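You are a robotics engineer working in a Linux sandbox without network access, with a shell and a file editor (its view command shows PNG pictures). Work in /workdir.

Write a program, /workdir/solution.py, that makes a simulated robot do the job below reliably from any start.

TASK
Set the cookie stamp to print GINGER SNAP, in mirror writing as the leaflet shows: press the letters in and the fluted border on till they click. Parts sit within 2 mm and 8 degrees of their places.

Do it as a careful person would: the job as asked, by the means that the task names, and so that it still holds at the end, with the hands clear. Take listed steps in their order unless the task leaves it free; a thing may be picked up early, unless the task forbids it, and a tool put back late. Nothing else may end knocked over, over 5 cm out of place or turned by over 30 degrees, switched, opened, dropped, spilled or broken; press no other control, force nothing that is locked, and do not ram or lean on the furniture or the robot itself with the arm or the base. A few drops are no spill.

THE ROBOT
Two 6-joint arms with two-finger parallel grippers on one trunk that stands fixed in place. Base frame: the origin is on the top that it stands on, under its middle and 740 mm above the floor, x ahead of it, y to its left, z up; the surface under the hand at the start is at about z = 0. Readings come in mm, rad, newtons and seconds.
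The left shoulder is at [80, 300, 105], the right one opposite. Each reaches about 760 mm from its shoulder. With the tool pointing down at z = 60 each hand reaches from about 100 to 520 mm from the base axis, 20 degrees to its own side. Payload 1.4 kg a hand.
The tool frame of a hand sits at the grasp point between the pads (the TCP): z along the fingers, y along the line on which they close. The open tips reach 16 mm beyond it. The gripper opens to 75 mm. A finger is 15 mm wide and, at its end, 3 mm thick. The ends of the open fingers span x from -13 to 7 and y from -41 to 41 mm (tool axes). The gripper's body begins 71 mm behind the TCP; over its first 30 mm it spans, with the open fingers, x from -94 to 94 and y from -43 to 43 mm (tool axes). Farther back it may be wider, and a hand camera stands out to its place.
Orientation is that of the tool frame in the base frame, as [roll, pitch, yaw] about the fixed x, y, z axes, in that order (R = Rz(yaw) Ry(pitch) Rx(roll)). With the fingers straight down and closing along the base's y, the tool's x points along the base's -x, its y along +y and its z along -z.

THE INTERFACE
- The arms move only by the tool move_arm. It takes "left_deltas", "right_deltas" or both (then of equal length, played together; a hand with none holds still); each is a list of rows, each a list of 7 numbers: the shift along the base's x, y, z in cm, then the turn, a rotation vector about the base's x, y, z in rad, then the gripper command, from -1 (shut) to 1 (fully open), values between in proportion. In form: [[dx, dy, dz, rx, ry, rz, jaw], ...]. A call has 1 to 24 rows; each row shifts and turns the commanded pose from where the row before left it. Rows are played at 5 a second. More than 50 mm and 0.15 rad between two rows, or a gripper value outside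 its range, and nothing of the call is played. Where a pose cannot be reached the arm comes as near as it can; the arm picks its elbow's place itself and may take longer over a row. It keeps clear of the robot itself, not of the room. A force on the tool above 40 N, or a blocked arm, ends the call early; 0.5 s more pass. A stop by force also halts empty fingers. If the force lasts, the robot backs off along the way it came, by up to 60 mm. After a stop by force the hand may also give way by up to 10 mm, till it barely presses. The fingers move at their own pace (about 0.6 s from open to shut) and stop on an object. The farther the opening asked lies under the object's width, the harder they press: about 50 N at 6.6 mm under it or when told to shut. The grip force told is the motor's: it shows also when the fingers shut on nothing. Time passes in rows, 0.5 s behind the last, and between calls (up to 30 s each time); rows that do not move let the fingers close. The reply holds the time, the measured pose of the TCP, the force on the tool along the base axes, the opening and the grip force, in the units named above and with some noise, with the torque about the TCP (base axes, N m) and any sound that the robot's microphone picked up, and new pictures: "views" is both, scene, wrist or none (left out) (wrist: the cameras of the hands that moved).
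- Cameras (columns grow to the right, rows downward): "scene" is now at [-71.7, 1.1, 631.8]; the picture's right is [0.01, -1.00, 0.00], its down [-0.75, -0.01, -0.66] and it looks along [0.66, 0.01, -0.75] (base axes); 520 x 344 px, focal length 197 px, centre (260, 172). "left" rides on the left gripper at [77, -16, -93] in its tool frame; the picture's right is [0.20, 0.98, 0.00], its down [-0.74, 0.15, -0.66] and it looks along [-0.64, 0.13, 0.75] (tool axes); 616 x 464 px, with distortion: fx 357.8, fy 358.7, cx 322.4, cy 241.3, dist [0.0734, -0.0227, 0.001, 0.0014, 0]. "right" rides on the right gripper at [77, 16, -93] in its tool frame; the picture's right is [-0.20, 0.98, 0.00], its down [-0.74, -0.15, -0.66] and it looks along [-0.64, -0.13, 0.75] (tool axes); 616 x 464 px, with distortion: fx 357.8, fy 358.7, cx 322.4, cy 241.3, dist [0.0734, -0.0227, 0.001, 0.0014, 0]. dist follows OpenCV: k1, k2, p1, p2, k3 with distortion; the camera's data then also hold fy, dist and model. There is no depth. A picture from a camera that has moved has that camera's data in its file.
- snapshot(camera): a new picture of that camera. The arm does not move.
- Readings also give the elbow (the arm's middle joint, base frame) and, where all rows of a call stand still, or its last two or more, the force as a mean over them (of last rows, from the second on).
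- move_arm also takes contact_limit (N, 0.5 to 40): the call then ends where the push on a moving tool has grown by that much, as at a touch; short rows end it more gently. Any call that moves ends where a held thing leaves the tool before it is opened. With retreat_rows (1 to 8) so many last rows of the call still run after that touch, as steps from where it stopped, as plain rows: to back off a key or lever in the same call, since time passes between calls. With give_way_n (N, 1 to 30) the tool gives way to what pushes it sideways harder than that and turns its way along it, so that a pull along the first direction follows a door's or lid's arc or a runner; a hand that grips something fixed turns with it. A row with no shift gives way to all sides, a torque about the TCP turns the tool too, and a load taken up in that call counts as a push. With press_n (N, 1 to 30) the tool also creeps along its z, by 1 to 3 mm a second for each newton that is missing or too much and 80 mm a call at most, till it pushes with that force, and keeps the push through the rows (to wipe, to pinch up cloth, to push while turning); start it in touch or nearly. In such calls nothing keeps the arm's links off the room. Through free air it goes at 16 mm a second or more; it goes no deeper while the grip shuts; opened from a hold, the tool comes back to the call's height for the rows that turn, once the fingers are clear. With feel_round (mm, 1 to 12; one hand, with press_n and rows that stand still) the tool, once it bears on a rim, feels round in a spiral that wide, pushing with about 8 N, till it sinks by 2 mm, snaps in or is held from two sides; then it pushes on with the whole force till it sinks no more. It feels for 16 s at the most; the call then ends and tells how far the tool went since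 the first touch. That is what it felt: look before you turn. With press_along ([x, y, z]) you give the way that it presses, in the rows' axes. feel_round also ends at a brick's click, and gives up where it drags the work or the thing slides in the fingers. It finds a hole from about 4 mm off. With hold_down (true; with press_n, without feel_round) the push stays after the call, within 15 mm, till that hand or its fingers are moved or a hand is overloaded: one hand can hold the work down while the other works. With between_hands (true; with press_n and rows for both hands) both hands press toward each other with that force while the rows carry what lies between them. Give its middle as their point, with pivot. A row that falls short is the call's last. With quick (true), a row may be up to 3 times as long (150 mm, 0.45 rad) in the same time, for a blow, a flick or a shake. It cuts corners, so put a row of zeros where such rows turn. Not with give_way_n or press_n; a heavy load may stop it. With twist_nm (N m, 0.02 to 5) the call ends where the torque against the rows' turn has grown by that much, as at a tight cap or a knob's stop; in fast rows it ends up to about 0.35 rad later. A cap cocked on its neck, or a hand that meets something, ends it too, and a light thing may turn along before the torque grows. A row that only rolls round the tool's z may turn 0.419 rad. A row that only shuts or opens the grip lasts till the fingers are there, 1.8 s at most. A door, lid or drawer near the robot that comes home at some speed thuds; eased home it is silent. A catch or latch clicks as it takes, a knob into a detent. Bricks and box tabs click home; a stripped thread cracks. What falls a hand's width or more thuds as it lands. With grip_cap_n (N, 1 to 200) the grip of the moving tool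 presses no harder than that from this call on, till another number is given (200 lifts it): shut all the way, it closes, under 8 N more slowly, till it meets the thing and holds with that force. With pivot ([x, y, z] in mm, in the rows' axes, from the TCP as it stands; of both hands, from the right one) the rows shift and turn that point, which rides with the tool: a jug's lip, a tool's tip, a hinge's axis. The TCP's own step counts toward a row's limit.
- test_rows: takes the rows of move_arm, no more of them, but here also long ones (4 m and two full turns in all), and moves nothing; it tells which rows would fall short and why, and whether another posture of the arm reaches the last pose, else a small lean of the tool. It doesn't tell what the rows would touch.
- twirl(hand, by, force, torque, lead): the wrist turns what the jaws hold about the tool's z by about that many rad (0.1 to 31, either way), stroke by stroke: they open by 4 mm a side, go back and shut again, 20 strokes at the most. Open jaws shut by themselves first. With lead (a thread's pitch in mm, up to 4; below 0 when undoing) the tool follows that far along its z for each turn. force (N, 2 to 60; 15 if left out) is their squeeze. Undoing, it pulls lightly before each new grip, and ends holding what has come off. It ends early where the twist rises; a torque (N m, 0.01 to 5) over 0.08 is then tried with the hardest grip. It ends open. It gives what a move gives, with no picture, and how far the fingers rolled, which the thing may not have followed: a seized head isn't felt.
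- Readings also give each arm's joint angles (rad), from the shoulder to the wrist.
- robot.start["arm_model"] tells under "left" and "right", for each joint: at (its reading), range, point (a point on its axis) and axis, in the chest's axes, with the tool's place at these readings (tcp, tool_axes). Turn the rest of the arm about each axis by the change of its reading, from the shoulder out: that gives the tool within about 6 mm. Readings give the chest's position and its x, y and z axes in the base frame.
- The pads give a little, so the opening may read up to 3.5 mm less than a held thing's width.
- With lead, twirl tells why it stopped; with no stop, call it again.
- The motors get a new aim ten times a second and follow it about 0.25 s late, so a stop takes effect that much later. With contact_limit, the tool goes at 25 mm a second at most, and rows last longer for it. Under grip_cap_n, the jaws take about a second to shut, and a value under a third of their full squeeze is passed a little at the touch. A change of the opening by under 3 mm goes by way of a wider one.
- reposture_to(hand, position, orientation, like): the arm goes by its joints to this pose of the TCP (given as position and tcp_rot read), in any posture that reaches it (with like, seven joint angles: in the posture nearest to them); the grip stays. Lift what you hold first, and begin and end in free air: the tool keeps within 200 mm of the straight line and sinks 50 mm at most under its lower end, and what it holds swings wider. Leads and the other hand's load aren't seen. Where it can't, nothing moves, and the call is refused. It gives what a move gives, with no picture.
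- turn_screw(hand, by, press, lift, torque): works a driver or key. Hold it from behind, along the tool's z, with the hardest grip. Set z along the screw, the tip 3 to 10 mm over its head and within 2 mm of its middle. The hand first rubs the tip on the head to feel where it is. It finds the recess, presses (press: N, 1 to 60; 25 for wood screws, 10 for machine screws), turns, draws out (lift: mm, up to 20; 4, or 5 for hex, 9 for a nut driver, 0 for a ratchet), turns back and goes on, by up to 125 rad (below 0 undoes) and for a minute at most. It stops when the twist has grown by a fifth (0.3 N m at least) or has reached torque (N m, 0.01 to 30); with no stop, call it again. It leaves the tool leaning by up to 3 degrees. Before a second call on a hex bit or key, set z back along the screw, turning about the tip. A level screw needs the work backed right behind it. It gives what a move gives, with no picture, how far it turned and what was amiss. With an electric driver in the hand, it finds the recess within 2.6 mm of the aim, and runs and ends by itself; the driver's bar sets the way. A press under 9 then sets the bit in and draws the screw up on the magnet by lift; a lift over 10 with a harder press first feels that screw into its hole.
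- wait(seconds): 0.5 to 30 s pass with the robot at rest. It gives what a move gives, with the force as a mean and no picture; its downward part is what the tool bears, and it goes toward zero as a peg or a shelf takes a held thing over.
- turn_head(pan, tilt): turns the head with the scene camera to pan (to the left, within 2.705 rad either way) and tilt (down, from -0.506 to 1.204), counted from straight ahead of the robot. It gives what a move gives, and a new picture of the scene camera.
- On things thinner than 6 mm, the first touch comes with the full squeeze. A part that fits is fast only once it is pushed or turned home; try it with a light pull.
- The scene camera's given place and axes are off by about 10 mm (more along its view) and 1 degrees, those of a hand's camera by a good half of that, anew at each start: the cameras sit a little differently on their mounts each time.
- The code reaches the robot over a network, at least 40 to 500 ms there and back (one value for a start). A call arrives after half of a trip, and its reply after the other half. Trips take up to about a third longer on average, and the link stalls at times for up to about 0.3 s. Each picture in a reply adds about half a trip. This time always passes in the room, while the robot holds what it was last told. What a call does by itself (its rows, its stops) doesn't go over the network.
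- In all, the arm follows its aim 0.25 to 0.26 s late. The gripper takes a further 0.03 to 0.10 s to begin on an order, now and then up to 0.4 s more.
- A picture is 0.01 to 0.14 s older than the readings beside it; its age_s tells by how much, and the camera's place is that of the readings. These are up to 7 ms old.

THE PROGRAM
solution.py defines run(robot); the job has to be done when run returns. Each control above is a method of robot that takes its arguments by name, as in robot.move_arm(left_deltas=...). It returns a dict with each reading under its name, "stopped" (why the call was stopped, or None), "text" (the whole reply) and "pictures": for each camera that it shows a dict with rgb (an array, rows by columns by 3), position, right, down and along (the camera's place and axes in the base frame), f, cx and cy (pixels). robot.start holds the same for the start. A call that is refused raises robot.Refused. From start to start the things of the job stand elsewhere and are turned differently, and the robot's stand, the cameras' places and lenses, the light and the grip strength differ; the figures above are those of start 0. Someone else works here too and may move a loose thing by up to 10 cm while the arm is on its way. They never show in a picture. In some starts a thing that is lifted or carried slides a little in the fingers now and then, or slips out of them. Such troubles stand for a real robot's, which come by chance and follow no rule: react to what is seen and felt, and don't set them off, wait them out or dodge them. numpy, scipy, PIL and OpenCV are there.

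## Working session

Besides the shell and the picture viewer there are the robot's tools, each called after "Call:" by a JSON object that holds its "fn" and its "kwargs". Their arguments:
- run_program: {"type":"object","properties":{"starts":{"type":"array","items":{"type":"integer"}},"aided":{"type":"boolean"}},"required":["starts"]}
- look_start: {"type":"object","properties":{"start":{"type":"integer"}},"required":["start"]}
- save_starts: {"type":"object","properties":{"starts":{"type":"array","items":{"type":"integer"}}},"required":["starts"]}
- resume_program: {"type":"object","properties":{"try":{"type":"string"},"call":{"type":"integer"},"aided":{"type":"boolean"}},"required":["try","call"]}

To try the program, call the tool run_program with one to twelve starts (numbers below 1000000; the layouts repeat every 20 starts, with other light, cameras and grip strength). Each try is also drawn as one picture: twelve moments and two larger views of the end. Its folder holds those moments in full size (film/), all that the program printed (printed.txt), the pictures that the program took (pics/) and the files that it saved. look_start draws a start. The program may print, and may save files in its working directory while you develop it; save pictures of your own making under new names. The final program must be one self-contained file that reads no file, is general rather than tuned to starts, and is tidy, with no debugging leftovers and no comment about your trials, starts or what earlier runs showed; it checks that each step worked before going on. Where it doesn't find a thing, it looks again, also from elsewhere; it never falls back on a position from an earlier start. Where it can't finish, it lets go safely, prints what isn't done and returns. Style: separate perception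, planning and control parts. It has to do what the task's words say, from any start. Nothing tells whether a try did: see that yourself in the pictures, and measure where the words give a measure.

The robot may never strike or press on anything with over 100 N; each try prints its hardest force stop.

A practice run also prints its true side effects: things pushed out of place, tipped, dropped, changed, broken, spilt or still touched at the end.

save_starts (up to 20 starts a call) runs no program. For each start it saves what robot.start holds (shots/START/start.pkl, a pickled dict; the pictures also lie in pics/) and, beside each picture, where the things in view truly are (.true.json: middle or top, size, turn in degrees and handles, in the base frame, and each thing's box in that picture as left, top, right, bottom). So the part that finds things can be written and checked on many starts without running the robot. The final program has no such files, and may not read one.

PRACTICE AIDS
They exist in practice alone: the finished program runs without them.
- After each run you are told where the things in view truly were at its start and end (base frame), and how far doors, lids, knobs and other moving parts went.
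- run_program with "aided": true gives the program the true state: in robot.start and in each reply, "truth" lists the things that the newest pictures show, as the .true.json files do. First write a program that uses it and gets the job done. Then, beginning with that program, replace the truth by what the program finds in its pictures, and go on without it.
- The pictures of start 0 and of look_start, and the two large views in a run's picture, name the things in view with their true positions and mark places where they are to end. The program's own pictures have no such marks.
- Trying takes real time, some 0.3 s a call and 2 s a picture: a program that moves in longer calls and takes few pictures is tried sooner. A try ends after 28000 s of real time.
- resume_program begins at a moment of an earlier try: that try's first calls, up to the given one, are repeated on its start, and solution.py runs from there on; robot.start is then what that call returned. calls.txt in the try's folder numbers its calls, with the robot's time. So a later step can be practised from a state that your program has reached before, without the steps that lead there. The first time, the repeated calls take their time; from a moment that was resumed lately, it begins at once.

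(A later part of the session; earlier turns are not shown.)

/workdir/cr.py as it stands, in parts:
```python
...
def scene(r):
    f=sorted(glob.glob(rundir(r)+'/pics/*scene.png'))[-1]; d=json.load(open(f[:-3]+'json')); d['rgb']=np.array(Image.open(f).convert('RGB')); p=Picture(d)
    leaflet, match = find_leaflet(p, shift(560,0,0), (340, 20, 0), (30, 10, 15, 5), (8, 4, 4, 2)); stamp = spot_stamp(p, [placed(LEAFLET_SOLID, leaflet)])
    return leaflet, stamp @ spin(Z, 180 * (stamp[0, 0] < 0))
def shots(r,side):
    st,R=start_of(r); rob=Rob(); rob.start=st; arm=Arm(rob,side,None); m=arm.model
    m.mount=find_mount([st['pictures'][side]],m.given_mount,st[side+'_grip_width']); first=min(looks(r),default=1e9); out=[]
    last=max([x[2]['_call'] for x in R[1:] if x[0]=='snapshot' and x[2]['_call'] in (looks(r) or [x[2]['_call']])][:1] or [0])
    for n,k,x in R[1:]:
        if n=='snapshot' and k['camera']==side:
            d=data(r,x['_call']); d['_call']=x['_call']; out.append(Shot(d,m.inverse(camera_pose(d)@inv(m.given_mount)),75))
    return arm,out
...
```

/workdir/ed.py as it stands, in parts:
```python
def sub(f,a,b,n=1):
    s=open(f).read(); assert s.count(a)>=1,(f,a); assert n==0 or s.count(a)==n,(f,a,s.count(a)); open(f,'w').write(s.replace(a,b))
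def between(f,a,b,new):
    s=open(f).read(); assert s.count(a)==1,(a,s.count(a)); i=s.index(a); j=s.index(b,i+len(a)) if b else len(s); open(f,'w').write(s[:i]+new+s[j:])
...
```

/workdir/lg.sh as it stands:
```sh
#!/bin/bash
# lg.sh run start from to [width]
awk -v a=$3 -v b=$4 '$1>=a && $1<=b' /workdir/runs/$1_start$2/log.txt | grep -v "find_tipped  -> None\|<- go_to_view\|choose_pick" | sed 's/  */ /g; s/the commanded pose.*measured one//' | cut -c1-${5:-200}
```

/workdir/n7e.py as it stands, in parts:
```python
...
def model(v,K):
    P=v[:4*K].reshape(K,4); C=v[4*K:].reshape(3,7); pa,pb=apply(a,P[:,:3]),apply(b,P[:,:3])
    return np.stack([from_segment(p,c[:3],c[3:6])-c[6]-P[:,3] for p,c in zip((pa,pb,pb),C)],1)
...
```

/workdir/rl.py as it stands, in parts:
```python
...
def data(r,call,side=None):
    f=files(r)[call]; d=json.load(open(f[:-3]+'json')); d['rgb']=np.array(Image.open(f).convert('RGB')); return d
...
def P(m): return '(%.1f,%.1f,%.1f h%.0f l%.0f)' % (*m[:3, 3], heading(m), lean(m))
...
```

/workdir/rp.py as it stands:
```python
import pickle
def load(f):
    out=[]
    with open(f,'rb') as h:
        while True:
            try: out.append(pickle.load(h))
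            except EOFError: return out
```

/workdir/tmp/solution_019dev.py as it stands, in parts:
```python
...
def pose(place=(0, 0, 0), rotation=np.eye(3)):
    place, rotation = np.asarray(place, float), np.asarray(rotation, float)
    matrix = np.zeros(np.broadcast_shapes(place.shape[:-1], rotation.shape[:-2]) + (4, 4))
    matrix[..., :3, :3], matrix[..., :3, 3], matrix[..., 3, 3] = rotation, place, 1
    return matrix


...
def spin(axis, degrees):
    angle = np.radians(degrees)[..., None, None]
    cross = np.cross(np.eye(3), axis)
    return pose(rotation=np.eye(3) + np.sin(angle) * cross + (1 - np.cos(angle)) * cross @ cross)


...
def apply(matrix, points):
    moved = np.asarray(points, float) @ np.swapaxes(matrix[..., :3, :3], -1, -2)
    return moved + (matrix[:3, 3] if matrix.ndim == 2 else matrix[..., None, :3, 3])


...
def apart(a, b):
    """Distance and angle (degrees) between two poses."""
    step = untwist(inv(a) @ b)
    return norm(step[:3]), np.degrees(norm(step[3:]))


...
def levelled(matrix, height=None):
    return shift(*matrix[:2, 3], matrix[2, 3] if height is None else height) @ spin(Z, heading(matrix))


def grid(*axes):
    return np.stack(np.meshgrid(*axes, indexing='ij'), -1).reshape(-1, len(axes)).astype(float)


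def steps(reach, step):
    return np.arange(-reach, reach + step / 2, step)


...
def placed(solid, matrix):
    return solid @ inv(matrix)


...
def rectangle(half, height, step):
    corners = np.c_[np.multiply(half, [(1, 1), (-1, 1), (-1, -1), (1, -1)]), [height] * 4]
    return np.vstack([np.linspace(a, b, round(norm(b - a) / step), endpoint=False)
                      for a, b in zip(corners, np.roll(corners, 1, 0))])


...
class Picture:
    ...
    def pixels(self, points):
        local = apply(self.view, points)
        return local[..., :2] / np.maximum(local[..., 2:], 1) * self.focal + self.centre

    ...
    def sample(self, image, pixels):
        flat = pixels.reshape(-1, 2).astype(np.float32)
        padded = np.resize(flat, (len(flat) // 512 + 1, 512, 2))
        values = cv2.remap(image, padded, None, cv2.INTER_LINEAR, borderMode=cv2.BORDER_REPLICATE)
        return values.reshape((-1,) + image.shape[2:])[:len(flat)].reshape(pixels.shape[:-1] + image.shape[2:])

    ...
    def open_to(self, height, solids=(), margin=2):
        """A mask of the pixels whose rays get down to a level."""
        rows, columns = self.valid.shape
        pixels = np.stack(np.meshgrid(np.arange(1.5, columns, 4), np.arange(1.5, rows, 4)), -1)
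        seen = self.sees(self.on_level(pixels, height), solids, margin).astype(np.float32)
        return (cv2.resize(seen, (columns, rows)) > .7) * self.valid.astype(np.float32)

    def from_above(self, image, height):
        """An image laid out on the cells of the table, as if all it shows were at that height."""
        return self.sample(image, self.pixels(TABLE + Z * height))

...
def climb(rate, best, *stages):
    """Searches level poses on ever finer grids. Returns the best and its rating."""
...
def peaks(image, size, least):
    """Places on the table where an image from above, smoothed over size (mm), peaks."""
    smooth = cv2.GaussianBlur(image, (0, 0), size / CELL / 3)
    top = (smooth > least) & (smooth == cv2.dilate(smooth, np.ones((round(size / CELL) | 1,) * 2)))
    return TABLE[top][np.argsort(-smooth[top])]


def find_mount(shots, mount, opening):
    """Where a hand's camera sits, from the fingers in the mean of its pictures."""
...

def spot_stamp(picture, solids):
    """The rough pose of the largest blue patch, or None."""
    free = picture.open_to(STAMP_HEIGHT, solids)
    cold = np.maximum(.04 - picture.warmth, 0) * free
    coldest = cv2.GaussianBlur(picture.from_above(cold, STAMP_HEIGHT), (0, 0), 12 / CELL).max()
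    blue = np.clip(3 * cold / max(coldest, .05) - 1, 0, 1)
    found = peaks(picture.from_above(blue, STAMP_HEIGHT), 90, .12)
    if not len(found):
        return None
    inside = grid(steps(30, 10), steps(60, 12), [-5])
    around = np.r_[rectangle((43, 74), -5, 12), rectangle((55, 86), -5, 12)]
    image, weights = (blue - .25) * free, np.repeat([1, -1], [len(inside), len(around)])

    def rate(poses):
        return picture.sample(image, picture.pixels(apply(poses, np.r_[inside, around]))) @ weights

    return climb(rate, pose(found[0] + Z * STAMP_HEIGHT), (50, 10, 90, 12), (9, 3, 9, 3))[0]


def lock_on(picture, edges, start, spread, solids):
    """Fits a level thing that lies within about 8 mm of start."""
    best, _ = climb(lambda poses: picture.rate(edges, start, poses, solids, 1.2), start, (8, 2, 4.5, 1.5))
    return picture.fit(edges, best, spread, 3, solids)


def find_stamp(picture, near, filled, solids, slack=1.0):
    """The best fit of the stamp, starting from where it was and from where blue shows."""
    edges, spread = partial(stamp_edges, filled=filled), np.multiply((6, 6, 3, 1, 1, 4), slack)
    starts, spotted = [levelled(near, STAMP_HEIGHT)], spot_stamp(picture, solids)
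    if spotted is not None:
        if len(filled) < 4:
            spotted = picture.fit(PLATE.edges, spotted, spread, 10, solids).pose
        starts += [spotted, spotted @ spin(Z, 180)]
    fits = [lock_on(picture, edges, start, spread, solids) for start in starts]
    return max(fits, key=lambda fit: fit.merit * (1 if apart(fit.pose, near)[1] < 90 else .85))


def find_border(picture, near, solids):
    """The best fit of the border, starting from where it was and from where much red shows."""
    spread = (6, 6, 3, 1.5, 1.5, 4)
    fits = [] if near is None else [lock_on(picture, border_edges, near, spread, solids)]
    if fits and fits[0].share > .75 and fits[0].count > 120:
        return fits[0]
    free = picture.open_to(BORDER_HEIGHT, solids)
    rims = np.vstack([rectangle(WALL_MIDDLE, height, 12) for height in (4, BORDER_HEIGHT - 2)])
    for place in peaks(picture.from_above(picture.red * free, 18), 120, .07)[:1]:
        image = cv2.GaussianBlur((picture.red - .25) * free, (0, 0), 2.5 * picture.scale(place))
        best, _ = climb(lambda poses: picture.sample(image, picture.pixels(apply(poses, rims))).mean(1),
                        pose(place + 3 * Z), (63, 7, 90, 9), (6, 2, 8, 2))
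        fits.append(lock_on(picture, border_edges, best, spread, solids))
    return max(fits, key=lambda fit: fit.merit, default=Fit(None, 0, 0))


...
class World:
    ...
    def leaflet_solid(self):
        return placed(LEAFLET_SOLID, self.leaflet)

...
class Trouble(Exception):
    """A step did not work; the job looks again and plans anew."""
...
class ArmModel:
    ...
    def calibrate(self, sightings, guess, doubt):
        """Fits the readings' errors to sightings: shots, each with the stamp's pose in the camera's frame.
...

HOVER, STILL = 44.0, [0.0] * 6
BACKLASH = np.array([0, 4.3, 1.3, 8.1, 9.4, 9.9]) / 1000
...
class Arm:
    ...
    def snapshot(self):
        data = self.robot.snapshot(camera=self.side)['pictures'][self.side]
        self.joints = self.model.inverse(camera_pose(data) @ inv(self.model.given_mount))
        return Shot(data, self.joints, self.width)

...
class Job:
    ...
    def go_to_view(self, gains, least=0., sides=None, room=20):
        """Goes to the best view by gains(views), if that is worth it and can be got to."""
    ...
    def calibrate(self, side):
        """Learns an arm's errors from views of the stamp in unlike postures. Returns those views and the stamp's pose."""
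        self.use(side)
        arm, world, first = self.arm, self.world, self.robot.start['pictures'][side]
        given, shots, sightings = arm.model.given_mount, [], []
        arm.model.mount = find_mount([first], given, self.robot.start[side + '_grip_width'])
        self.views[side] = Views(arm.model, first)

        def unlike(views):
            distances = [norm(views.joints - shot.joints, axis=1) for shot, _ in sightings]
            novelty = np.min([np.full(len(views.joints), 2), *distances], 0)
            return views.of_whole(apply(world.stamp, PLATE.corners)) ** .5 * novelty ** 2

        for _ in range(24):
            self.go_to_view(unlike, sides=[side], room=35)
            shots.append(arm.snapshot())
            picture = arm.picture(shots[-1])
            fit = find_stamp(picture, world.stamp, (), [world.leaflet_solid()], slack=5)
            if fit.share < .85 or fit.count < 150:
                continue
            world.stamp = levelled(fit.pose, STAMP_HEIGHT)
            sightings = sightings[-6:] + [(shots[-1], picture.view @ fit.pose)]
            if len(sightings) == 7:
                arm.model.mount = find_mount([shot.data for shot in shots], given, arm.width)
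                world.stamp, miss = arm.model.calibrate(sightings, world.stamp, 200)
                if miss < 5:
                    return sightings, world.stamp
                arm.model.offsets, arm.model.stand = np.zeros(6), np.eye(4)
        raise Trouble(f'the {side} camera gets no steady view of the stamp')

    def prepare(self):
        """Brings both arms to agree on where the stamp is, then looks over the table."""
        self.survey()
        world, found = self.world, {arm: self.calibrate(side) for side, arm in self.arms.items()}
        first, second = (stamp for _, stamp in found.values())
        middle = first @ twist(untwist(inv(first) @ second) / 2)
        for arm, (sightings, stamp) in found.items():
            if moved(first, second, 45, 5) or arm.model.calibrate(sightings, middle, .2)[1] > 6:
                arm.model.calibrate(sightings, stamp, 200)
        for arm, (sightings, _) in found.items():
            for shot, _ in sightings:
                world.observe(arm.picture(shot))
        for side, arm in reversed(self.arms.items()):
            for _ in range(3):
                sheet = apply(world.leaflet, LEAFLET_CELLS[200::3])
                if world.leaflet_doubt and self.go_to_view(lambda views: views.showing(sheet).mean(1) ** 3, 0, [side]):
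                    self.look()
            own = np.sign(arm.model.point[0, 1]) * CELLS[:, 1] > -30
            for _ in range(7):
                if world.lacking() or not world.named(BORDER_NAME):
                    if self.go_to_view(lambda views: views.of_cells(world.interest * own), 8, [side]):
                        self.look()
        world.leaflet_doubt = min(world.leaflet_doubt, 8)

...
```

```bash
cd /workdir; head -18 runs/021_start101/printed.txt | cut -c1-110; cat > solution.py <<'E'
import time
def run(robot):
    print({k: robot.start.get(k) for k in ('clock', 'left_position', 'heard', 'stopped')})
    def show(tag, r):
        g = [t['centre'] for t in r.get('truth', []) if 'letter g' in t['name'] and t['centre'][1] > 30]
        print(tag, r['clock'], r['left_position'], r['left_contact_force'], r.get('heard'), r['stopped'], g)
    for i in range(3):
        show('wait', robot.wait(seconds=.7))
    show('push', robot.move_arm(left_deltas=[[0, 0, 0, 0, 0, 0, -1]] * 3, press_n=10, press_along=[0, 0, -1]))
    for i in range(3):
        show('wait', robot.wait(seconds=.7))
E
```

```text
wait 331.6 [366.4, 46.8, 54.6] [0.4, -2.1, 9.6] None None [[364.0, 50.0, 37.0]]
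up 332.7 [366.5, 46.7, 54.9] [-1.5, 0.0, 5.4] None None [[364.0, 50.0, 37.0]]
up 335.6 [366.5, 46.7, 54.9] [-1.6, 0.2, 3.9] None None [[364.0, 50.0, 37.0]]
up 338.5 [366.5, 46.6, 55.1] [-2.0, 2.0, 1.3] None None [[364.0, 50.0, 37.0]]
up 341.4 [366.7, 46.5, 55.3] [-2.7, 1.2, 0.2] None None [[364.0, 50.0, 37.0]]
  wait 343.2 [366.7, 46.5, 55.3] [-1.7, 1.7, 0.3] pop None [[364.0, 50.0, 37.0]]
up 344.3 [366.7, 46.5, 55.6] [-3.7, 2.1, -2.6] None None [[364.0, 50.0, 37.0]]
  wait 346.1 [366.7, 46.5, 55.6] [-1.1, 2.4, -1.6] snap None [[364.0, 50.0, 37.0]]
up 347.2 [366.6, 46.5, 55.7] [-2.1, 1.7, -1.9] pop None [[364.0, 50.0, 37.0]]
up 350.1 [366.3, 46.3, 56.9] [-1.7, 1.7, -1.3] None None [[364.0, 50.0, 38.0]]
down 353.0 [366.4, 46.1, 56.8] [-1.5, 1.1, 0.8] None None [[364.0, 50.0, 38.0]]
down 355.9 [366.8, 46.8, 56.5] [1.0, -1.6, 4.6] None None [[364.0, 50.0, 38.0]]
down 358.8 [366.7, 46.7, 56.3] [0.9, -1.6, 4.0] None None [[364.0, 50.0, 38.0]]
down 361.7 [366.4, 46.6, 55.3] [-1.0, -1.2, 3.9] None None [[364.0, 50.0, 37.0]]
down 364.6 [366.5, 46.7, 55.2] [0.5, -0.7, 4.1] None None [[364.0, 50.0, 37.0]]
down 367.5 [366.4, 46.7, 54.8] [1.2, -2.9, 9.1] snap None [[364.0, 50.0, 37.0]]
down 370.4 [366.4, 46.9, 54.8] [2.6, -1.9, 10.0] None None [[364.0, 50.0, 37.0]]
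up 373.3 [366.4, 46.9, 54.8] [1.2, -3.0, 8.3] None None [[364.0, 50.0, 37.0]]
```

Call:
{"fn": "resume_program", "kwargs": {"try": "019_start101", "call": 184, "aided": true}}

```text
start 101: the program ran to its end; ended at 337 s after 7 calls; force stops 0; side effects: stamp letter is still touched; stamp letter is still touched; picture: runs/022_start101/film.png
truly, at the start (base frame, mm): cookie stamp block middle [345.0, 40.0, 17.0], turned -90.0 degrees; letter g block middle [299.0, 172.0, 13.0], turned 89.0 degrees; letter i block middle [466.0, -9.0, 13.0], turned -100.0 degrees; letter n block middle [390.0, 395.0, 17.0], turned -140.0 degrees; letter g block middle [170.0, -74.0, 13.0], turned -111.0 degrees; letter e block middle [230.0, 179.0, 13.0], turned -12.0 degrees; letter r block middle [343.0, -364.0, 17.0], turned -50.0 degrees; letter s block middle [352.0, 288.0, 17.0], turned -68.0 degrees; letter n block middle [431.0, -62.0, 13.0], turned -39.0 degrees; letter a block middle [394.0, 206.0, 13.0], turned -86.0 degrees; letter p block middle [394.0, 434.0, 17.0], turned -173.0 degrees; fluted border middle [398.0, -264.0, 18.0], turned -87.0 degrees; border pan middle [333.0, -267.0, 6.0], turned -91.0 degrees; letter pan middle [300.0, 376.0, 6.0], turned -94.0 degrees; cookie stamp leaflet middle [603.0, 54.0, 133.0], turned -90.0 degrees
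truly, at the end (base frame, mm): cookie stamp block middle [345.0, 40.0, 17.0], turned -90.0 degrees; letter n block middle [390.0, 395.0, 17.0], turned -140.0 degrees; letter g block middle [364.0, -10.0, 37.0], turned -90.0 degrees; letter e block middle [230.0, 179.0, 13.0], turned -12.0 degrees; letter r block middle [343.0, -364.0, 17.0], turned -50.0 degrees; letter s block middle [352.0, 288.0, 17.0], turned -68.0 degrees; letter a block middle [394.0, 206.0, 13.0], turned -86.0 degrees; letter p block middle [394.0, 434.0, 17.0], turned -173.0 degrees; fluted border middle [398.0, -264.0, 18.0], turned -87.0 degrees; cookie stamp leaflet middle [603.0, 54.0, 133.0], turned -90.0 degrees; border pan middle [333.0, -267.0, 6.0], turned -91.0 degrees; letter pan middle [300.0, 376.0, 6.0], turned -94.0 degrees
{'clock': 326.4, 'left_position': [366.6, 46.6, 56.3], 'heard': None, 'stopped': 'stopped in row 3 (left hand): it sank and bears again, or is held from two sides; the commanded pose is now the measured one'}
wait 327.9 [366.6, 46.5, 56.2] [-0.7, -0.5, -2.3] pop, snap None [[364.0, 50.0, 38.0]]
wait 329.3 [366.6, 46.6, 56.3] [-0.2, 0.6, 2.2] snap, pop None [[364.0, 50.0, 38.0]]
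wait 330.8 [366.6, 46.6, 56.3] [0.1, 0.3, 3.0] None None [[364.0, 50.0, 38.0]]
push 332.1 [366.2, 46.7, 54.6] [0.7, -3.0, 11.3] snap None [[364.0, 50.0, 37.0]]
wait 333.6 [366.2, 46.7, 54.6] [0.7, -1.2, 10.6] None None [[364.0, 50.0, 37.0]]
wait 335.0 [366.2, 46.8, 54.6] [0.4, -1.6, 10.6] None None [[364.0, 50.0, 37.0]]
wait 336.5 [366.2, 46.8, 54.6] [0.3, -1.7, 9.5] None None [[364.0, 50.0, 37.0]]
```

```bash
cd /workdir; cp tmp/solution_019dev.py solution.py; cat cr.py; cat rl.py | head -60; cat ed.py; cat lib.py | head -60
```

```text
"""replay of the calibration fits: python cr.py run side [show calls]"""
from rl import *
class Rob: pass
def start_of(r):
    R=load(rundir(r)+'/replies.pkl'); st=dict(R[0]); st['pictures']={}
    for n in ('left','right','scene'):
        f=rundir(r)+f'/pics/000_{n}.png'; d=json.load(open(f[:-3]+'json')); d['rgb']=np.array(Image.open(f).convert('RGB')); st['pictures'][n]=d
    return st,R
def scene(r):
    f=sorted(glob.glob(rundir(r)+'/pics/*scene.png'))[-1]; d=json.load(open(f[:-3]+'json')); d['rgb']=np.array(Image.open(f).convert('RGB')); p=Picture(d)
    leaflet, match = find_leaflet(p, shift(560,0,0), (340, 20, 0), (30, 10, 15, 5), (8, 4, 4, 2)); stamp = spot_stamp(p, [placed(LEAFLET_SOLID, leaflet)])
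    return leaflet, stamp @ spin(Z, 180 * (stamp[0, 0] < 0))
def shots(r,side):
    st,R=start_of(r); rob=Rob(); rob.start=st; arm=Arm(rob,side,None); m=arm.model
    m.mount=find_mount([st['pictures'][side]],m.given_mount,st[side+'_grip_width']); first=min(looks(r),default=1e9); out=[]
    last=max([x[2]['_call'] for x in R[1:] if x[0]=='snapshot' and x[2]['_call'] in (looks(r) or [x[2]['_call']])][:1] or [0])
    for n,k,x in R[1:]:
        if n=='snapshot' and k['camera']==side:
            d=data(r,x['_call']); d['_call']=x['_call']; out.append(Shot(d,m.inverse(camera_pose(d)@inv(m.given_mount)),75))
    return arm,out
if __name__=='__main__':
    r,side=sys.argv[1:3]; leaflet,stamp=scene(r); print(P(leaflet),P(stamp)); arm,S=shots(r,side); print(untwist(inv(arm.model.given_mount)@arm.model.mount)); ims=[]
    for sh in S[:24]:
        p=arm.picture(sh); sol=[placed(LEAFLET_SOLID,leaflet)]; fit=find_stamp(p,stamp,(),sol,slack=5); sp=spot_stamp(p,sol)
        print(sh.data['_call'],'%.2f'%fit.share,fit.count,P(fit.pose),sp is not None and P(sp))
        if fit.share>=.85 and fit.count>=150: stamp=levelled(fit.pose,STAMP_HEIGHT)
        if str(sh.data['_call']) in sys.argv[3:]: ims.append(overlay(p,stamp_edges(apply(inv(fit.pose),p.eye),()),fit.pose,2,size=600))
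    if ims: tile(ims,2)
from lib import *
from rp import load
from PIL import Image
import os,sys
_c={}
def rundir(r): return r if '/' in r else sorted(glob.glob(f'/workdir/keep/{r}*') or glob.glob(f'/workdir/runs/{r}*'),key=len)[0]
def looks(r):
    if r not in _c: _c[r]={s['call']:s for s in load(rundir(r)+'/looks.pkl')}
    return _c[r]
def files(r):
    if (r,'f') not in _c:
        fs=sorted((f for f in glob.glob(rundir(r)+'/pics/*.png') if 'scene' not in f and '/000_' not in f),key=lambda f:int(os.path.basename(f).split('_')[0]))
        mine=[x[2]['_call'] for x in load(rundir(r)+'/replies.pkl')[1:] if x[0]=='snapshot']
        _c[r,'f']=dict(zip(mine,fs))
    return _c[r,'f']
def data(r,call,side=None):
    f=files(r)[call]; d=json.load(open(f[:-3]+'json')); d['rgb']=np.array(Image.open(f).convert('RGB')); return d
def state(r,call):
    s=looks(r)[call]; p=Picture(data(r,call,s['side']),s['camera'],s['solids'])
    W=World(s['leaflet'],s['stamp'],s.get('sides',(700,700))); W.framed=s.get('framed',False); W.filled=set(s['filled']); W.parts=[Part(*x) for x in s['parts']]; W.leaflet_doubt=0
    return p,W,(Part(*s['held']) if s['held'] else None),s
def P(m): return '(%.1f,%.1f,%.1f h%.0f l%.0f)' % (*m[:3, 3], heading(m), lean(m))
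def raw(r,calls,cols=3,scale=1,out='tmp/a.png'):
    ims=[]
    for c in calls:
        im=np.ascontiguousarray(data(r,c)['rgb'][::-1,::-1,::-1]); im=cv2.resize(im,None,fx=scale,fy=scale,interpolation=cv2.INTER_AREA); cv2.putText(im,str(c),(5,20),0,.7,(0,255,0),2); ims.append(im)
    tile(ims,cols,out)
def tile(ims,cols=3,out='tmp/a.png'):
    ims=list(ims)
    while len(ims)%cols: ims.append(ims[0]*0)
    cv2.imwrite('/workdir/'+out,np.vstack([np.hstack(ims[i:i+cols]) for i in range(0,len(ims),cols)]))
if __name__=='__main__':
    raw(sys.argv[1],list(map(int,sys.argv[2:])),3 if len(sys.argv)>6 else 2,.75 if len(sys.argv)>6 else 1)
def sub(f,a,b,n=1):
    s=open(f).read(); assert s.count(a)>=1,(f,a); assert n==0 or s.count(a)==n,(f,a,s.count(a)); open(f,'w').write(s.replace(a,b))
def between(f,a,b,new):
    s=open(f).read(); assert s.count(a)==1,(a,s.count(a)); i=s.index(a); j=s.index(b,i+len(a)) if b else len(s); open(f,'w').write(s[:i]+new+s[j:])
A,B,C,D,E,F,G=['/workdir/src/'+x+'.py' for x in 'a_geometry b_models c_pictures d_finders e_world f_planning g_control'.split()]
import glob,pickle,json,time
exec(''.join(open(f).read() for f in sorted(glob.glob('/workdir/src/*.py'))))
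np.set_printoptions(suppress=True,linewidth=200,precision=2)
from sheet import sheet
def overlay(pic,rows,M,k=4,solids=(),size=None):
    uv,n=pic.project_edges(rows,M); ok=pic.sees(apply(M,rows[:,:3]),solids); off,c=pic.find_edges(uv,n,rows[:,9:],2)
    cx,cy=np.clip(uv[ok].mean(0) if ok.any() else uv.mean(0),0,[615,463]); h=(size or 300)/k/2
    A=np.array([[k,0,-k*(cx-h)],[0,k,-k*(cy-h)]]); im=cv2.warpAffine(pic.rgb.astype(np.uint8)[:,:,::-1].copy(),A,(int(2*h*k),)*2,flags=cv2.INTER_CUBIC)
    for p,o,f,cc in zip(uv,ok,off,c):
        if o: cv2.circle(im,tuple(int(x) for x in np.round(A@np.r_[p,1])),1,(0,255,0) if abs(f)<.8 and cc>.045 else (255,80,0),-1)
    return im[::-1,::-1].copy()
```

```bash
cd /workdir; cat > tmp/e1.py <<'E'
from ed import *
between(D,'def spot_stamp(','def lock_on(','''def spot_stamp(picture, solids, height=STAMP_HEIGHT):
    """The rough pose of the largest blue patch, or None."""
    free = picture.open_to(height, solids)
    cold = np.maximum(.04 - picture.warmth, 0) * free
    coldest = cv2.GaussianBlur(picture.from_above(cold, height), (0, 0), 12 / CELL).max()
    blue = np.clip(3 * cold / max(coldest, .05) - 1, 0, 1)
    found = peaks(picture.from_above(blue, height), 90, .12)
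    if not len(found):
        return None
    inside = grid(steps(30, 10), steps(60, 12), [-5])
    around = np.r_[rectangle((43, 74), -5, 12), rectangle((55, 86), -5, 12)]
    image, weights = (blue - .25) * free, np.repeat([1, -1], [len(inside), len(around)])

    def rate(poses):
        return picture.sample(image, picture.pixels(apply(poses, np.r_[inside, around]))) @ weights

    return climb(rate, pose(found[0] + Z * height), (50, 10, 90, 12), (9, 3, 9, 3))[0]


''')
between(D,'def find_stamp(','def find_border(','''def find_stamp(picture, near, filled, solids, slack=1.0, heights=(STAMP_HEIGHT,)):
    """The best fit of the stamp, starting from where it was and from where blue shows."""
    edges, spread, starts = partial(stamp_edges, filled=filled), np.multiply((6, 6, 3, 1, 1, 4), slack), []
    for height in heights:
        starts.append(levelled(near, height))
        spotted = spot_stamp(picture, solids, height)
        if spotted is not None:
            if len(filled) < 4:
                spotted = picture.fit(PLATE.edges, spotted, spread, 10, solids).pose
            starts += [spotted, spotted @ spin(Z, 180)]

    def worth(fit):
        return fit.merit * (1 if apart(fit.pose, near)[1] < 90 else .85)

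    best = max((lock_on(picture, edges, start, spread, solids) for start in starts), key=worth)
    return max(best, picture.fit(edges, best.pose @ spin(Z, 180), spread, 3, solids), key=worth)


''')
between(G,'        for _ in range(24):\n            self.go_to_view(unlike',"        raise Trouble(f'the {side} camera",'''        for _ in range(32):
            self.go_to_view(unlike, sides=[side], room=35)
            shots.append(arm.snapshot())
            picture = arm.picture(shots[-1])
            heights = STAMP_HEIGHT + (steps(20, 20) if len(sightings) < 4 else steps(6, 12))
            fit = find_stamp(picture, world.stamp, (), [world.leaflet_solid()], 5, heights)
            if fit.share < .85 or fit.count < 150:
                continue
            arm.model.mount = find_mount([shot.data for shot in shots], given, arm.width)
            sightings.append((shots[-1], picture.view @ fit.pose))
            world.stamp, miss = arm.model.calibrate(sightings, fit.pose, 200)
            while miss > WORST_MISS and len(sightings) > 1:
                del sightings[0]
                world.stamp, miss = arm.model.calibrate(sightings, fit.pose, 200)
            if len(sightings) == 7:
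                return sightings, world.stamp
''')
sub(G,"arm.model.calibrate(sightings, middle, .2)[1] > 6:","arm.model.calibrate(sightings, middle, .2)[1] > WORST_MISS:")
sub(G,"HOVER, STILL = 44.0, [0.0] * 6","HOVER, WORST_MISS, STILL = 44.0, 7.0, [0.0] * 6")
E
PYTHONPATH=. python tmp/e1.py
cat > cr2.py <<'E'
"""replay of the progressive calibration: python cr2.py run side"""
from cr import *
def replay(r,side,verbose=True):
    leaflet,stamp=scene(r); arm,S=shots(r,side); m=arm.model; sol=[placed(LEAFLET_SOLID,leaflet)]; sightings=[]; used=[]; log=[]
    for sh in S[:24]:
        t=time.time(); used.append(sh); p=arm.picture(sh)
        heights = STAMP_HEIGHT + (steps(20, 20) if len(sightings) < 4 else steps(6, 12))
        fit=find_stamp(p,stamp,(),sol,5,heights); ok=fit.share>=.85 and fit.count>=150; miss=0
        if ok:
            m.mount=find_mount([s.data for s in used],m.given_mount,75); sightings.append((sh,p.view@fit.pose))
            stamp,miss=m.calibrate(sightings,fit.pose,200)
            while miss>WORST_MISS and len(sightings)>1:
                del sightings[0]; stamp,miss=m.calibrate(sightings,fit.pose,200)
        if verbose: print(sh.data['_call'],'%.2f'%fit.share,fit.count,P(fit.pose),len(sightings),'%.1f'%miss,P(stamp),'%.1fs'%(time.time()-t))
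        log.append('%d%s'%(len(sightings),'' if ok else 'x'))
        if len(sightings)==7: break
    print(r,side,' '.join(log),'miss %.1f'%miss,P(stamp),np.degrees(m.offsets))
if __name__=='__main__':
    if len(sys.argv)>2 and sys.argv[2] in('left','right'): replay(*sys.argv[1:3])
    else:
        for r in sys.argv[1:]:
            for side in ('left','right'):
                try: replay(r,side,False)
                except Exception as e: print(r,side,repr(e)[:80])
E
python cr2.py 019_start111 left
```

```text
8 0.98 179 (332.7,-134.0,48.4 h0 l7) 1 0.1 (327.4,-110.2,34.0 h-1 l0) 1.4s
10 0.93 217 (331.5,-117.0,33.9 h-1 l3) 2 1.6 (325.8,-108.1,34.0 h2 l0) 1.4s
12 0.99 218 (323.7,-105.8,33.0 h2 l1) 3 2.2 (326.6,-107.7,34.0 h1 l0) 1.2s
14 1.00 204 (325.8,-109.4,34.2 h1 l1) 4 2.6 (328.0,-110.2,34.0 h1 l0) 1.2s
16 0.96 69 (330.7,-109.7,34.8 h1 l1) 4 0.0 (328.0,-110.2,34.0 h1 l0) 0.4s
18 0.90 139 (326.6,-111.5,32.5 h0 l0) 4 0.0 (328.0,-110.2,34.0 h1 l0) 0.5s
20 1.00 232 (329.5,-110.1,35.2 h1 l1) 5 2.5 (327.1,-109.8,34.0 h1 l0) 1.1s
22 0.99 242 (323.8,-111.3,32.8 h0 l1) 6 3.6 (326.8,-111.0,34.0 h1 l0) 1.0s
24 1.00 250 (325.6,-112.0,33.8 h0 l1) 7 3.4 (327.2,-111.3,34.0 h1 l0) 0.9s
019_start111 left 1 2 3 4 4x 4x 5 6 7 miss 3.4 (327.2,-111.3,34.0 h1 l0) [-0.01  0.87 -0.89  6.52  1.35  0.24]
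```

```bash
cd /workdir; (python cr2.py 019_start100 019_start101 019_start103 019_start105 019_start107 019_start108 > tmp/o1.txt &  python cr2.py 019_start112 019_start113 019_start115 019_start117 019_start127 017_start9 > tmp/o2.txt; wait); cat tmp/o1.txt tmp/o2.txt | cut -c1-170
```

```text
019_start100 left 1 2 3 4 5 6 7 miss 3.1 (380.5,87.9,34.0 h-0 l0) [ 0.01 -0.06 -0.02  3.69 -0.44  0.69]
019_start100 right 1 2 3 4 5 6 7 miss 2.6 (381.9,94.8,34.0 h0 l0) [ 0.19  1.02  0.6   1.59 -0.53  1.58]
019_start101 left 1 2 3 4 5 5x 6 7 miss 3.2 (340.4,30.9,34.0 h-1 l0) [ 0.01 -0.21  0.18  0.32 -2.47  1.01]
019_start101 right 1 2 3 4 5 6 7 miss 2.6 (341.1,40.3,34.0 h0 l0) [0.01 0.69 0.69 0.43 0.42 0.68]
019_start103 left 1 2 3 4 5 5x 6 6x 6x 6x 6x 6x 6x 6x 6x 6x 6x 6x 6x 6x 6x 6x 6x 6x miss 0.0 (419.9,47.1,34.0 h-0 l0) [ 0.02 -0.15  0.4   0.82 -0.79  1.25]
019_start103 right 1 2 3 4 5 6 7 miss 2.4 (409.5,50.8,34.0 h-0 l0) [0.03 0.02 0.88 3.04 0.56 3.57]
019_start105 left 1 2 3 4 5 6 7 miss 2.1 (334.7,-111.9,34.0 h-0 l0) [-0.05 -0.01  0.45  1.97 -0.11 -0.71]
019_start105 right 1 2 3 3x 4 5 6 7 miss 2.9 (357.1,-109.8,34.0 h-0 l0) [ 0.01  0.69 -0.44 -2.35  0.15 -1.  ]
019_start107 left 1 2 3 4 5 5x 6 7 miss 5.1 (345.4,40.5,34.0 h0 l0) [ 0.06 -0.02 -0.    0.19  0.8   0.48]
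019_start107 right 1 2 3 4 5 6 7 miss 5.3 (340.2,40.1,34.0 h0 l0) [ 0.07 -0.27  1.72  0.22  1.55  2.68]
019_start108 left 1 2 2x 3 4 5 6 7 miss 3.1 (370.1,3.3,34.0 h3 l0) [ 0.12  1.33 -0.08  0.2   1.52 -4.16]
019_start108 right 1 2 3 4 5 6 7 miss 3.0 (359.9,5.6,34.0 h3 l0) [-0.01  0.81  0.63  1.36 -2.38 -0.77]
019_start112 left 1 2 3 4 5 5x 6 7 miss 2.3 (387.1,-100.4,34.0 h0 l0) [ 0.01  2.03 -1.1  -2.11 -0.7   1.82]
019_start112 right 1 2 3 4 5 6 7 miss 3.5 (362.0,-88.1,34.0 h0 l0) [-0.06  0.52  1.13  2.04 -1.68  0.76]
019_start113 left 1 2 3 4 5 6 7 miss 4.7 (337.6,137.4,34.0 h0 l0) [0.04 0.18 0.2  1.6  0.02 2.28]
019_start113 right 1 2 3 4 5 6 7 miss 3.4 (349.3,136.6,34.0 h-0 l0) [-0.    0.59 -0.1  -0.13  1.49  1.21]
019_start115 left 1 2 3 4 5 6 7 miss 3.4 (398.4,37.8,34.0 h0 l0) [ 0.04 -0.28  0.32 -1.23 -0.51  2.23]
019_start115 right 1 2 3 4 5 6 7 miss 3.9 (407.7,38.7,34.0 h0 l0) [-0.01  0.42 -0.17 -2.79  0.68  0.59]
019_start117 left 1 2 3 4 5 6 7 miss 2.9 (400.0,34.5,34.0 h-1 l0) [ 0.09 -0.04  0.29 -2.6  -2.    0.91]
019_start117 right 1 2 3 4 5 6 7 miss 2.0 (391.7,38.1,34.0 h-1 l0) [0.02 0.09 0.28 1.17 1.58 3.37]
019_start127 left 1 2 3 4 5 6 7 miss 3.2 (342.7,41.0,34.0 h0 l0) [ 0.02 -0.03  0.16  0.34  0.76  0.45]
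019_start127 right 1 2 3 4 5 6 7 miss 4.8 (339.8,39.0,34.0 h0 l0) [0.02 0.34 0.59 1.37 1.62 2.82]
017_start9 left 1 2 3 4 5 6 7 miss 3.5 (342.2,-15.6,34.0 h-1 l0) [ 0.01  0.09  0.9  -0.91 -2.48 -2.15]
017_start9 right 1 2 3 4 5 5x 6 7 miss 3.2 (340.1,-8.2,34.0 h-0 l0) [0.02 0.26 0.67 1.01 1.37 5.2 ]
```

```bash
cd /workdir; ./lg.sh 019 127 1 2000 200 | grep -nE "install I" -A12 | head -50; grep -E "choose_pick" keep/019_start127/log.txt | head -5; ./lg.sh 019 107 1 2000 200 | grep -E "install I" -A45 | head -60
```

```text
244: 112 287 install I (19.0,-30.0,-10.0 h-90 l0) 1
245- 112 287 go_to_view 0.00 None
246- 114 293 SEE#114 st(341.3,40.9,34.6 h0 l1) E(202,100|1.5) | known EGNPNbRAS 1.1s
247- 114 293 go_to_view 0.00 None
248- 116 298 SEE#116 st(337.8,37.7,33.5 h-0 l0) G(439,-125|1.5) bo(354,-254|0.0) R(218,-191|1.5) | known EGNPNbRAS 1.4s
249- 116 298 go_to_view 0.00 None
250- 118 304 SEE#118 nostamp | known EGNPNbRAS 0.8s
251- 118 304 go_to_view 0.00 None
252- 120 310 SEE#120 st(337.7,37.7,32.1 h-0 l2) G(438,-127|1.5) N(465,48|1.5) bo(354,-256|0.0) | known EGNPNbRAS 1.2s
253- 120 310 go_to_view 0.00 None
254- 122 315 SEE#122 nostamp E(201,99|1.5) | known EGNPNbRAS 1.0s
255- 122 315 go_to_view 0.00 None
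256- 124 322 SEE#124 st(339.8,36.3,36.7 h0 l1) G(441,-125|1.5) N(469,53|1.5) | known EGNPNbRAS 0.9s
--
624: 527 946 install I (19.0,-30.0,-10.0 h-90 l0) 1
625- 537 946 <- install False
626- 537 946 view_stamp 
627- 537 946 go_to_view 
628- 539 953 SEE#539 st(340.0,40.4,33.0 h-0 l0) bo(356,-249|0.0) | known bI 1.0s
629- 539 953 in_seat 0
630- 539 953 check_socket -> -0.39
631- 539 953 <- in_seat True
632- 539 953 in_seat 2
633- 539 953 check_socket -> 0.04
634- 539 953 <- in_seat True
635- 539 953 in_seat 3
636- 539 953 check_socket -> -0.41
--
656: 539 953 install I (19.0,-30.0,-10.0 h-90 l0) 1
657- 549 953 <- install False
658- 549 953 view_stamp 
659- 549 953 go_to_view 
660- 551 959 SEE#551 st(339.8,41.3,34.9 h-0 l1) | known bI 0.7s
661- 551 959 in_seat 0
662- 551 959 check_socket -> -0.54
663- 551 959 <- in_seat True
664- 551 959 in_seat 2
665- 551 959 check_socket -> -0.37
666- 551 959 <- in_seat True
667- 551 959 in_seat 3
668- 551 959 check_socket -> -1.20
--
692: 553 964 install I (19.0,-30.0,-10.0 h-90 l0) 1
693- 563 964 <- install False
694- 563 964 view_stamp 
695- 563 964 go_to_view 
696- 565 972 SEE#565 st(342.4,41.1,35.4 h1 l0) | known bI 0.6s
697- 565 972 in_seat 0
698- 565 972 check_socket -> 0.44
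699- 565 972 <- in_seat True
  67   190    choose_pick  -> Pick 9.4 right G(438.6,-124.6,0.2 h32 l0) (437.4,-125.4,15.2 tilt0)
  67   190    choose_pick  -> Pick 9.4 left G(333.6,395.7,4.8 h174 l0) (332.1,395.8,19.8 tilt0)
  82   222    choose_pick  -> Pick 10.0 right G(437.8,-121.4,2.8 h36 l1) (436.8,-122.4,17.8 tilt1)
  90   222    choose_pick  -> Pick 2.0 right G(208.9,-1.4,0.9 h150 l0) (208.2,-1.1,16.3 tilt5)
 136   328    choose_pick  -> Pick inf None I(130.1,-332.1,3.7 h61 l1) False
 120 293 install I (19.0,-30.0,-10.0 h-90 l0) 1
 120 293 go_to_view 0.00 None
 122 298 SEE#122 st(342.6,35.0,37.7 h1 l1) G(445,-125|1.5) N(472,54|1.5) | known GPNbNERAS 0.8s
 122 298 go_to_view 0.00 None
 124 303 SEE#124 nostamp G(441,-125|1.5) bo(359,-255|0.0) | known GPNbNERAS 1.1s
 124 303 go_to_view 0.00 None
 126 308 SEE#126 nostamp G(441,-126|1.5) bo(358,-256|0.0) | known GPNbNERAS 1.4s
 126 308 go_to_view 0.00 None
 128 314 SEE#128 nostamp I(132,-335|1.0) | known GPNbNERASI 0.6s
 138 314 pick_up Pick 35.1 right I(131.8,-334.7,5.5 h61 l1) (124.8,-330.6,23.7 tilt40)
 138 314 hover_over 
 140 322 SEE#140 nostamp I(132,-332|1.5) | known GPNbNERASI 0.7s
 141 325 settle (124.6,-327.7,41.9 tilt40) err [1.6 2. 0.6] n 1 True
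 145 330 ** move_arm ['right hand out of reach, approached as far as the arm can'] ([136.6, -334.0, 31.1], [2.7, -1.8, 15.2], 33.8) 
 145 330 settle (124.6,-327.7,21.9 tilt40) err [2.3 3.1 0.8] n 4 False
 146 330 SEE#146 nostamp I(131,-331|1.5) | known GPNbNERASI 0.7s
 150 336 SEE#150 nostamp | known GPNbNERAS | held I(141.0,-335.9,57.2 h60 l4) True grip[ -0.6 1.9 -32.7 -32. 32.3 85.9] 0.9s
 150 336 choose_put -> Put 20.8 (150.0,0.0,1.4 h90 l8) False
 150 336 put_down (150.0,0.0,1.4 h90 l8)
 152 341 SEE#152 nostamp E(204,97|1.5) R(222,-185|1.5) | known GPNbNERAS | held I(150.5,3.0,55.1 h90 l9) True grip[ -0.5 1.8 -33.2 -32.5 32.8 85.4] 0.9s
 153 344 settle (135.8,0.4,36.3 tilt34) err [1.2 0.7 0.4] n 1 True
 154 345 settle (135.8,0.4,21.8 tilt34) err [0.6 0.6 0.3] n 1 True
 154 345 let_go 
 156 349 <- let_go I(149.4,-0.3,1.5 h90 l8)
 157 349 SEE#157 nostamp E(203,97|1.5) R(222,-184|1.5) I(149,0|1.5) | known GPNbNERASI 0.7s
 182 349 pick_up Pick 10.1 left I(149.4,0.2,3.0 h88 l0) (149.3,0.9,18.4 tilt5)
 183 362 hover_over 
 185 367 SEE#185 nostamp I(151,2|1.5) | known GPNbNERASI 1.1s
 188 372 settle (150.7,3.0,36.2 tilt6) err [0.4 1. 0.1] n 3 True
 189 374 settle (150.7,3.0,16.2 tilt6) err [0.3 0. 0.3] n 1 True
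 190 374 SEE#190 nostamp I(150,2|1.5) | known GPNbNERASI 0.7s
 193 378 SEE#193 nostamp bo(365,-251|0.0) | known GPNbNERAS | held I(151.1,2.6,56.2 h88 l1) True grip[ -3.9 0.2 -30.1 10.5 0.9 178.8] 0.7s
 193 378 choose_put -> Put 4.0 False (19.0,-30.0,-10.0 h90 l0)
 193 378 insert (19.0,-30.0,-10.0 h90 l0) 1
 193 378 line_up [33 28] [23 19 15]
 195 382 SEE#195 st(341.3,40.2,33.9 h-0 l0) N(470,53|1.5) bo(364,-255|0.0) | known GPNbNERAS | held I(363.0,4.8,71.5 h90 l1) True grip[ -3.8 0.3 -29.9 11.1 0.6 178.7] 1.3s
 197 386 lower (33, 28) err [1.8 0.4 0.4] True
 198 386 SEE#198 st(342.1,40.2,34.7 h-0 l1) N(472,53|1.5) | known GPNbNERAS | held I(362.3,8.4,52.4 h90 l0) True grip[ -3.7 0.2 -29.8 11.5 0.4 178.8] 1.3s
 201 391 lower (23, 19, 15) err [0.5 1.1 0.2] True
 202 391 SEE#202 st(342.9,41.7,33.7 h0 l0) N(472,55|1.5) | known GPNbNERAS | held I(361.3,10.0,41.0 h90 l1) True grip[ -3.7 0.5 -29.7 11.4 -0.7 178.7] 1.4s
 203 394 lower [13.5] err [0.7 0.2 0.4] True
 204 410 ** move_arm ['it sank and bears again, or is held from two sides; the comm', 'snap'] ([360.6, 10.9, 54.6], [-0.4, -0.2, 2.8], 18.9) 3
 204 410 hear snap [358.5 10.8 39.7] -> None
 204 410 push 3 -> None
 204 410 let_go 
 206 413 <- let_go I(359.7,9.2,23.9 h91 l3)
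```

```bash
cd /workdir; python cr2.py 019_start103 left | head -12; grep -n "calibrate" keep/019_start103/log.txt | head; cat n7.py; cat t8.py
```

```text
7 0.99 232 (427.6,47.3,36.6 h-1 l2) 1 0.1 (415.8,48.6,34.0 h-1 l0) 1.5s
9 1.00 221 (417.9,48.2,32.9 h-1 l1) 2 1.4 (419.4,46.9,34.0 h-0 l0) 0.9s
11 1.00 250 (420.2,47.2,33.8 h-0 l1) 3 2.4 (419.2,47.9,34.0 h-1 l0) 1.0s
14 1.00 201 (418.2,48.7,34.7 h-1 l1) 4 3.2 (418.9,48.3,34.0 h-1 l0) 1.1s
16 1.00 235 (421.6,49.3,35.1 h-1 l1) 5 2.6 (419.5,47.5,34.0 h-1 l0) 0.8s
18 0.80 169 (417.0,47.7,38.3 h-2 l1) 5 0.0 (419.5,47.5,34.0 h-1 l0) 0.5s
20 1.00 250 (419.7,46.4,33.3 h-0 l1) 6 2.6 (419.9,47.1,34.0 h-0 l0) 0.8s
56 0.00 0 (411.9,39.1,28.0 h-5 l0) 6 0.0 (419.9,47.1,34.0 h-0 l0) 0.1s
58 0.00 0 (411.9,39.1,28.0 h-5 l0) 6 0.0 (419.9,47.1,34.0 h-0 l0) 0.1s
115 0.00 0 (411.9,39.1,28.0 h-5 l0) 6 0.0 (419.9,47.1,34.0 h-0 l0) 0.2s
119 0.00 0 (411.9,39.1,28.0 h-5 l0) 6 0.0 (419.9,47.1,34.0 h-0 l0) 0.1s
122 0.00 0 (411.9,39.1,28.0 h-5 l0) 6 0.0 (419.9,47.1,34.0 h-0 l0) 0.1s
3:   5    10  calibrate left
18:  20    42    calibrate  -> [(419.8,46.7,34.0 h-1 l0) 2.59]
19:  20    42  <- calibrate [[[[. [0.5 0.3 1.4 1.1 1.5 0.5] 75.10] (2.7,-55.1,205.8 h-66 l127)] [[. [ 1.1  0.1  1.9  0.8  2.1 -1.4] 75.10] (39.8,-78.4,215.3 h-73 l150)] [[. [ 0.5  0.3  1.3  1.4  1.7 -1.4] 75.10] (-10.3,-10.2,290.4 h-22 l139)] [[. [0.2 0.6 1.4 1.2 0.9 1.5] 75.10] (-13.1,-41.8,183.7 h69 l172)] [[. [0.8 0.6 0.8 1.3 1.8 1.5] 75.10] (95.8,-49.2,250.1 h-99 l125)] [[. [ 1.   0.5  1.4  1.3  2.  -0.4] 75.10] (52.8,-19.3,220.8 h-89 l138)] [[. [ 0.3  0.3  1.3  1.4  1.2 -0.2] 75.10] (-14.5,-74.9,278.8 h-26 l125)]] (419.8,46.7,34.0 h-1 l0)]
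20:  20    42  calibrate right
39:  39    78    calibrate  -> [(409.8,51.4,34.0 h-0 l0) 3.32]
40:  39    78  <- calibrate [[[[. [0.5 0.6 1.2 1.2 1.1 1.6] 74.90] (24.2,-45.4,193.6 h-35 l165)] [[. [ 0.7  0.8  0.8  1.4  1.3 -0.3] 74.90] (-26.7,-1.5,194.3 h-167 l132)] [[. [ 1.1  0.3  1.5  0.9  2.1 -1.9] 74.90] (-19.5,-28.8,247.4 h-104 l163)] [[. [ 0.8  0.3  1.4  1.2  1.5 -1.4] 74.90] (-70.9,-50.6,246.2 h178 l130)] [[. [ 1.1  0.7  1.1  1.3  2.2 -1.4] 74.90] (-50.7,-19.4,189.6 h-97 l170)] [[. [ 1.   0.3  1.4  1.2  1.9 -0.4] 74.90] (-29.7,3.6,303.6 h-111 l131)] [[. [0.8 0.3 1.3 1.3 1.6 1. ] 74.90] (79.2,-75.1,275.2 h-90 l135)]] (409.8,51.4,34.0 h-0 l0)]
41:  39    78  calibrate  -> [(414.8,49.0,34.0 h-1 l0) 2.59]
42:  39    78  calibrate  -> [(414.8,49.1,34.0 h-1 l0) 3.33]
from t8 import *
s=7; st=pickle.load(open(f'shots/{s}/start.pkl','rb')); A=[ArmModel(st,h) for h in ('left','right')]; W=world_of(s); P=Planner(W,A)
print(A[1].point, A[1].range, A[1].links, A[1].zero, A[1].sign, A[1].wrist)
part=Part('I',shift(140,-334,0)@spin(Z,150))
for arm in A:
  for turn in (0,90,180,270):
    for tilt in range(-60,61,10):
        g=spin(Z,turn) @ shift(tilt / 6 - 1.5, 0, 15 + .08 * np.abs(tilt))@ spin(Y, -tilt) @ DOWN @ shift(0, 0, -TIP)
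        T=part.pose@g; j=arm.joints(T); m=arm.margin(j)
        if m>-.1: print(arm.side,turn,tilt,j,'m%.2f'%m,'self%.0f'%arm.self_gap(j),'z',T[:3,2],'x',T[:3,0], 'room %.0f'%clearance(T[None],hand_points(34),P.obstacles(arm,part))[0])
from t3 import *
def world_of(s):
    L=layout(s); g=lambda n:[t for t in L if n in t['name']][0]
    W=World(truthpose(g('leaflet'),'lf'),truthpose(g('stamp block'),'st'),(660+g('stamp block')['centre'][1],660-g('stamp block')['centre'][1])); W.leaflet_doubt=0; W.bare[:]=1
    for t in L:
        if t['name'].endswith('pan'):
            q=np.abs(apply(inv(pose(t['centre'])@spin(Z,t['yaw'])),TABLE.reshape(-1,3))[:,:2]); W.bare[(q<np.array(t['size'][:2])/2).all(1).reshape(W.bare.shape)]=0
        elif t['name'].startswith('letter'):
            M=truthpose(t,'l'); n=t['name'][7].upper()
            if t['tilt']>20: M=pose(t['centre'])@spin(Z,{3:90,15:0,16:0}[s])@spin(Y,t['tilt'])@shift(0,0,-13); n='?'
            W.parts.append(Part(n,M))
    W.parts.append(Part(BORDER_NAME,truthpose(g('fluted'),'bo')))
    if s==7: W.parts.append(Part('I',shift(140,-334,0)@spin(Z,150)))
    return W
if __name__=='__main__':
  for s in map(int,sys.argv[1:]):
    st=pickle.load(open(f'shots/{s}/start.pkl','rb')); A=[ArmModel(st,h) for h in ('left','right')]; W=world_of(s); P=Planner(W,A,lambda a,t:a.self_gap(a.joints(t))>-38); out=[]; t0=time.time()
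    for k,(name,seat) in enumerate(list(zip(TEXT,SEATS))+[(BORDER_NAME,BORDER_SEAT)]):
        seats=seat@spin(Z,[0,180] if name==BORDER_NAME or name in SAME_UPSIDE_DOWN else [0]); o=name[:2]+':'
        for it in range(5):
            parts=W.named(name) or W.named('?')
            if not parts: o+='-'; W.filled.add(k); break
            pk=min([P.choose_pick(p,seats if p.name==name else ()) for p in parts],key=lambda p:p.cost)
            if pk.cost>=100: o+='FAIL%.0f'%pk.cost; break
            p=pk.part; W.parts.remove(p); put=P.choose_put(pk.arm,p,pk.grip,seats if p.name==name else ())
            o+='%s%.0f/%.0f'%(pk.arm.side[0],tool_tilt(p.pose@pk.grip),pk.cost)
            try:
                pts=np.r_[hand_points(18),apply(inv(pk.grip),p.shape.points[::3,:3])]
                a=pk.arm.within_reach(raised(p.pose@pk.grip,54)); P.route(pk.arm,a,pk.arm.within_reach(raised((W.stamp@put.seat if put.seat is not None else raised(put.pose,10))@pk.grip,44)),pts)
            except Trouble: o+='NOWAY'
            if put.seat is not None: W.filled.add(k); break
            o+='>'; p.pose=put.pose
            if p.name=='?' and lean(p.pose)<25: p.name=name; p.pose=levelled(p.pose,0)
            elif p.name=='?':
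                z=p.pose[:3,2]; p.pose=p.pose@np.eye(4); c=apply(p.pose,MIDDLE); ax=unit(np.cross(z,Z)); p.pose=shift(c[0],c[1],9)@spin(ax,lean(p.pose)-90)@pose(-c)@p.pose
            W.parts.append(p)
        out.append(o)
    print(s,' '.join(out),'%.0fs'%(time.time()-t0),flush=True)
```

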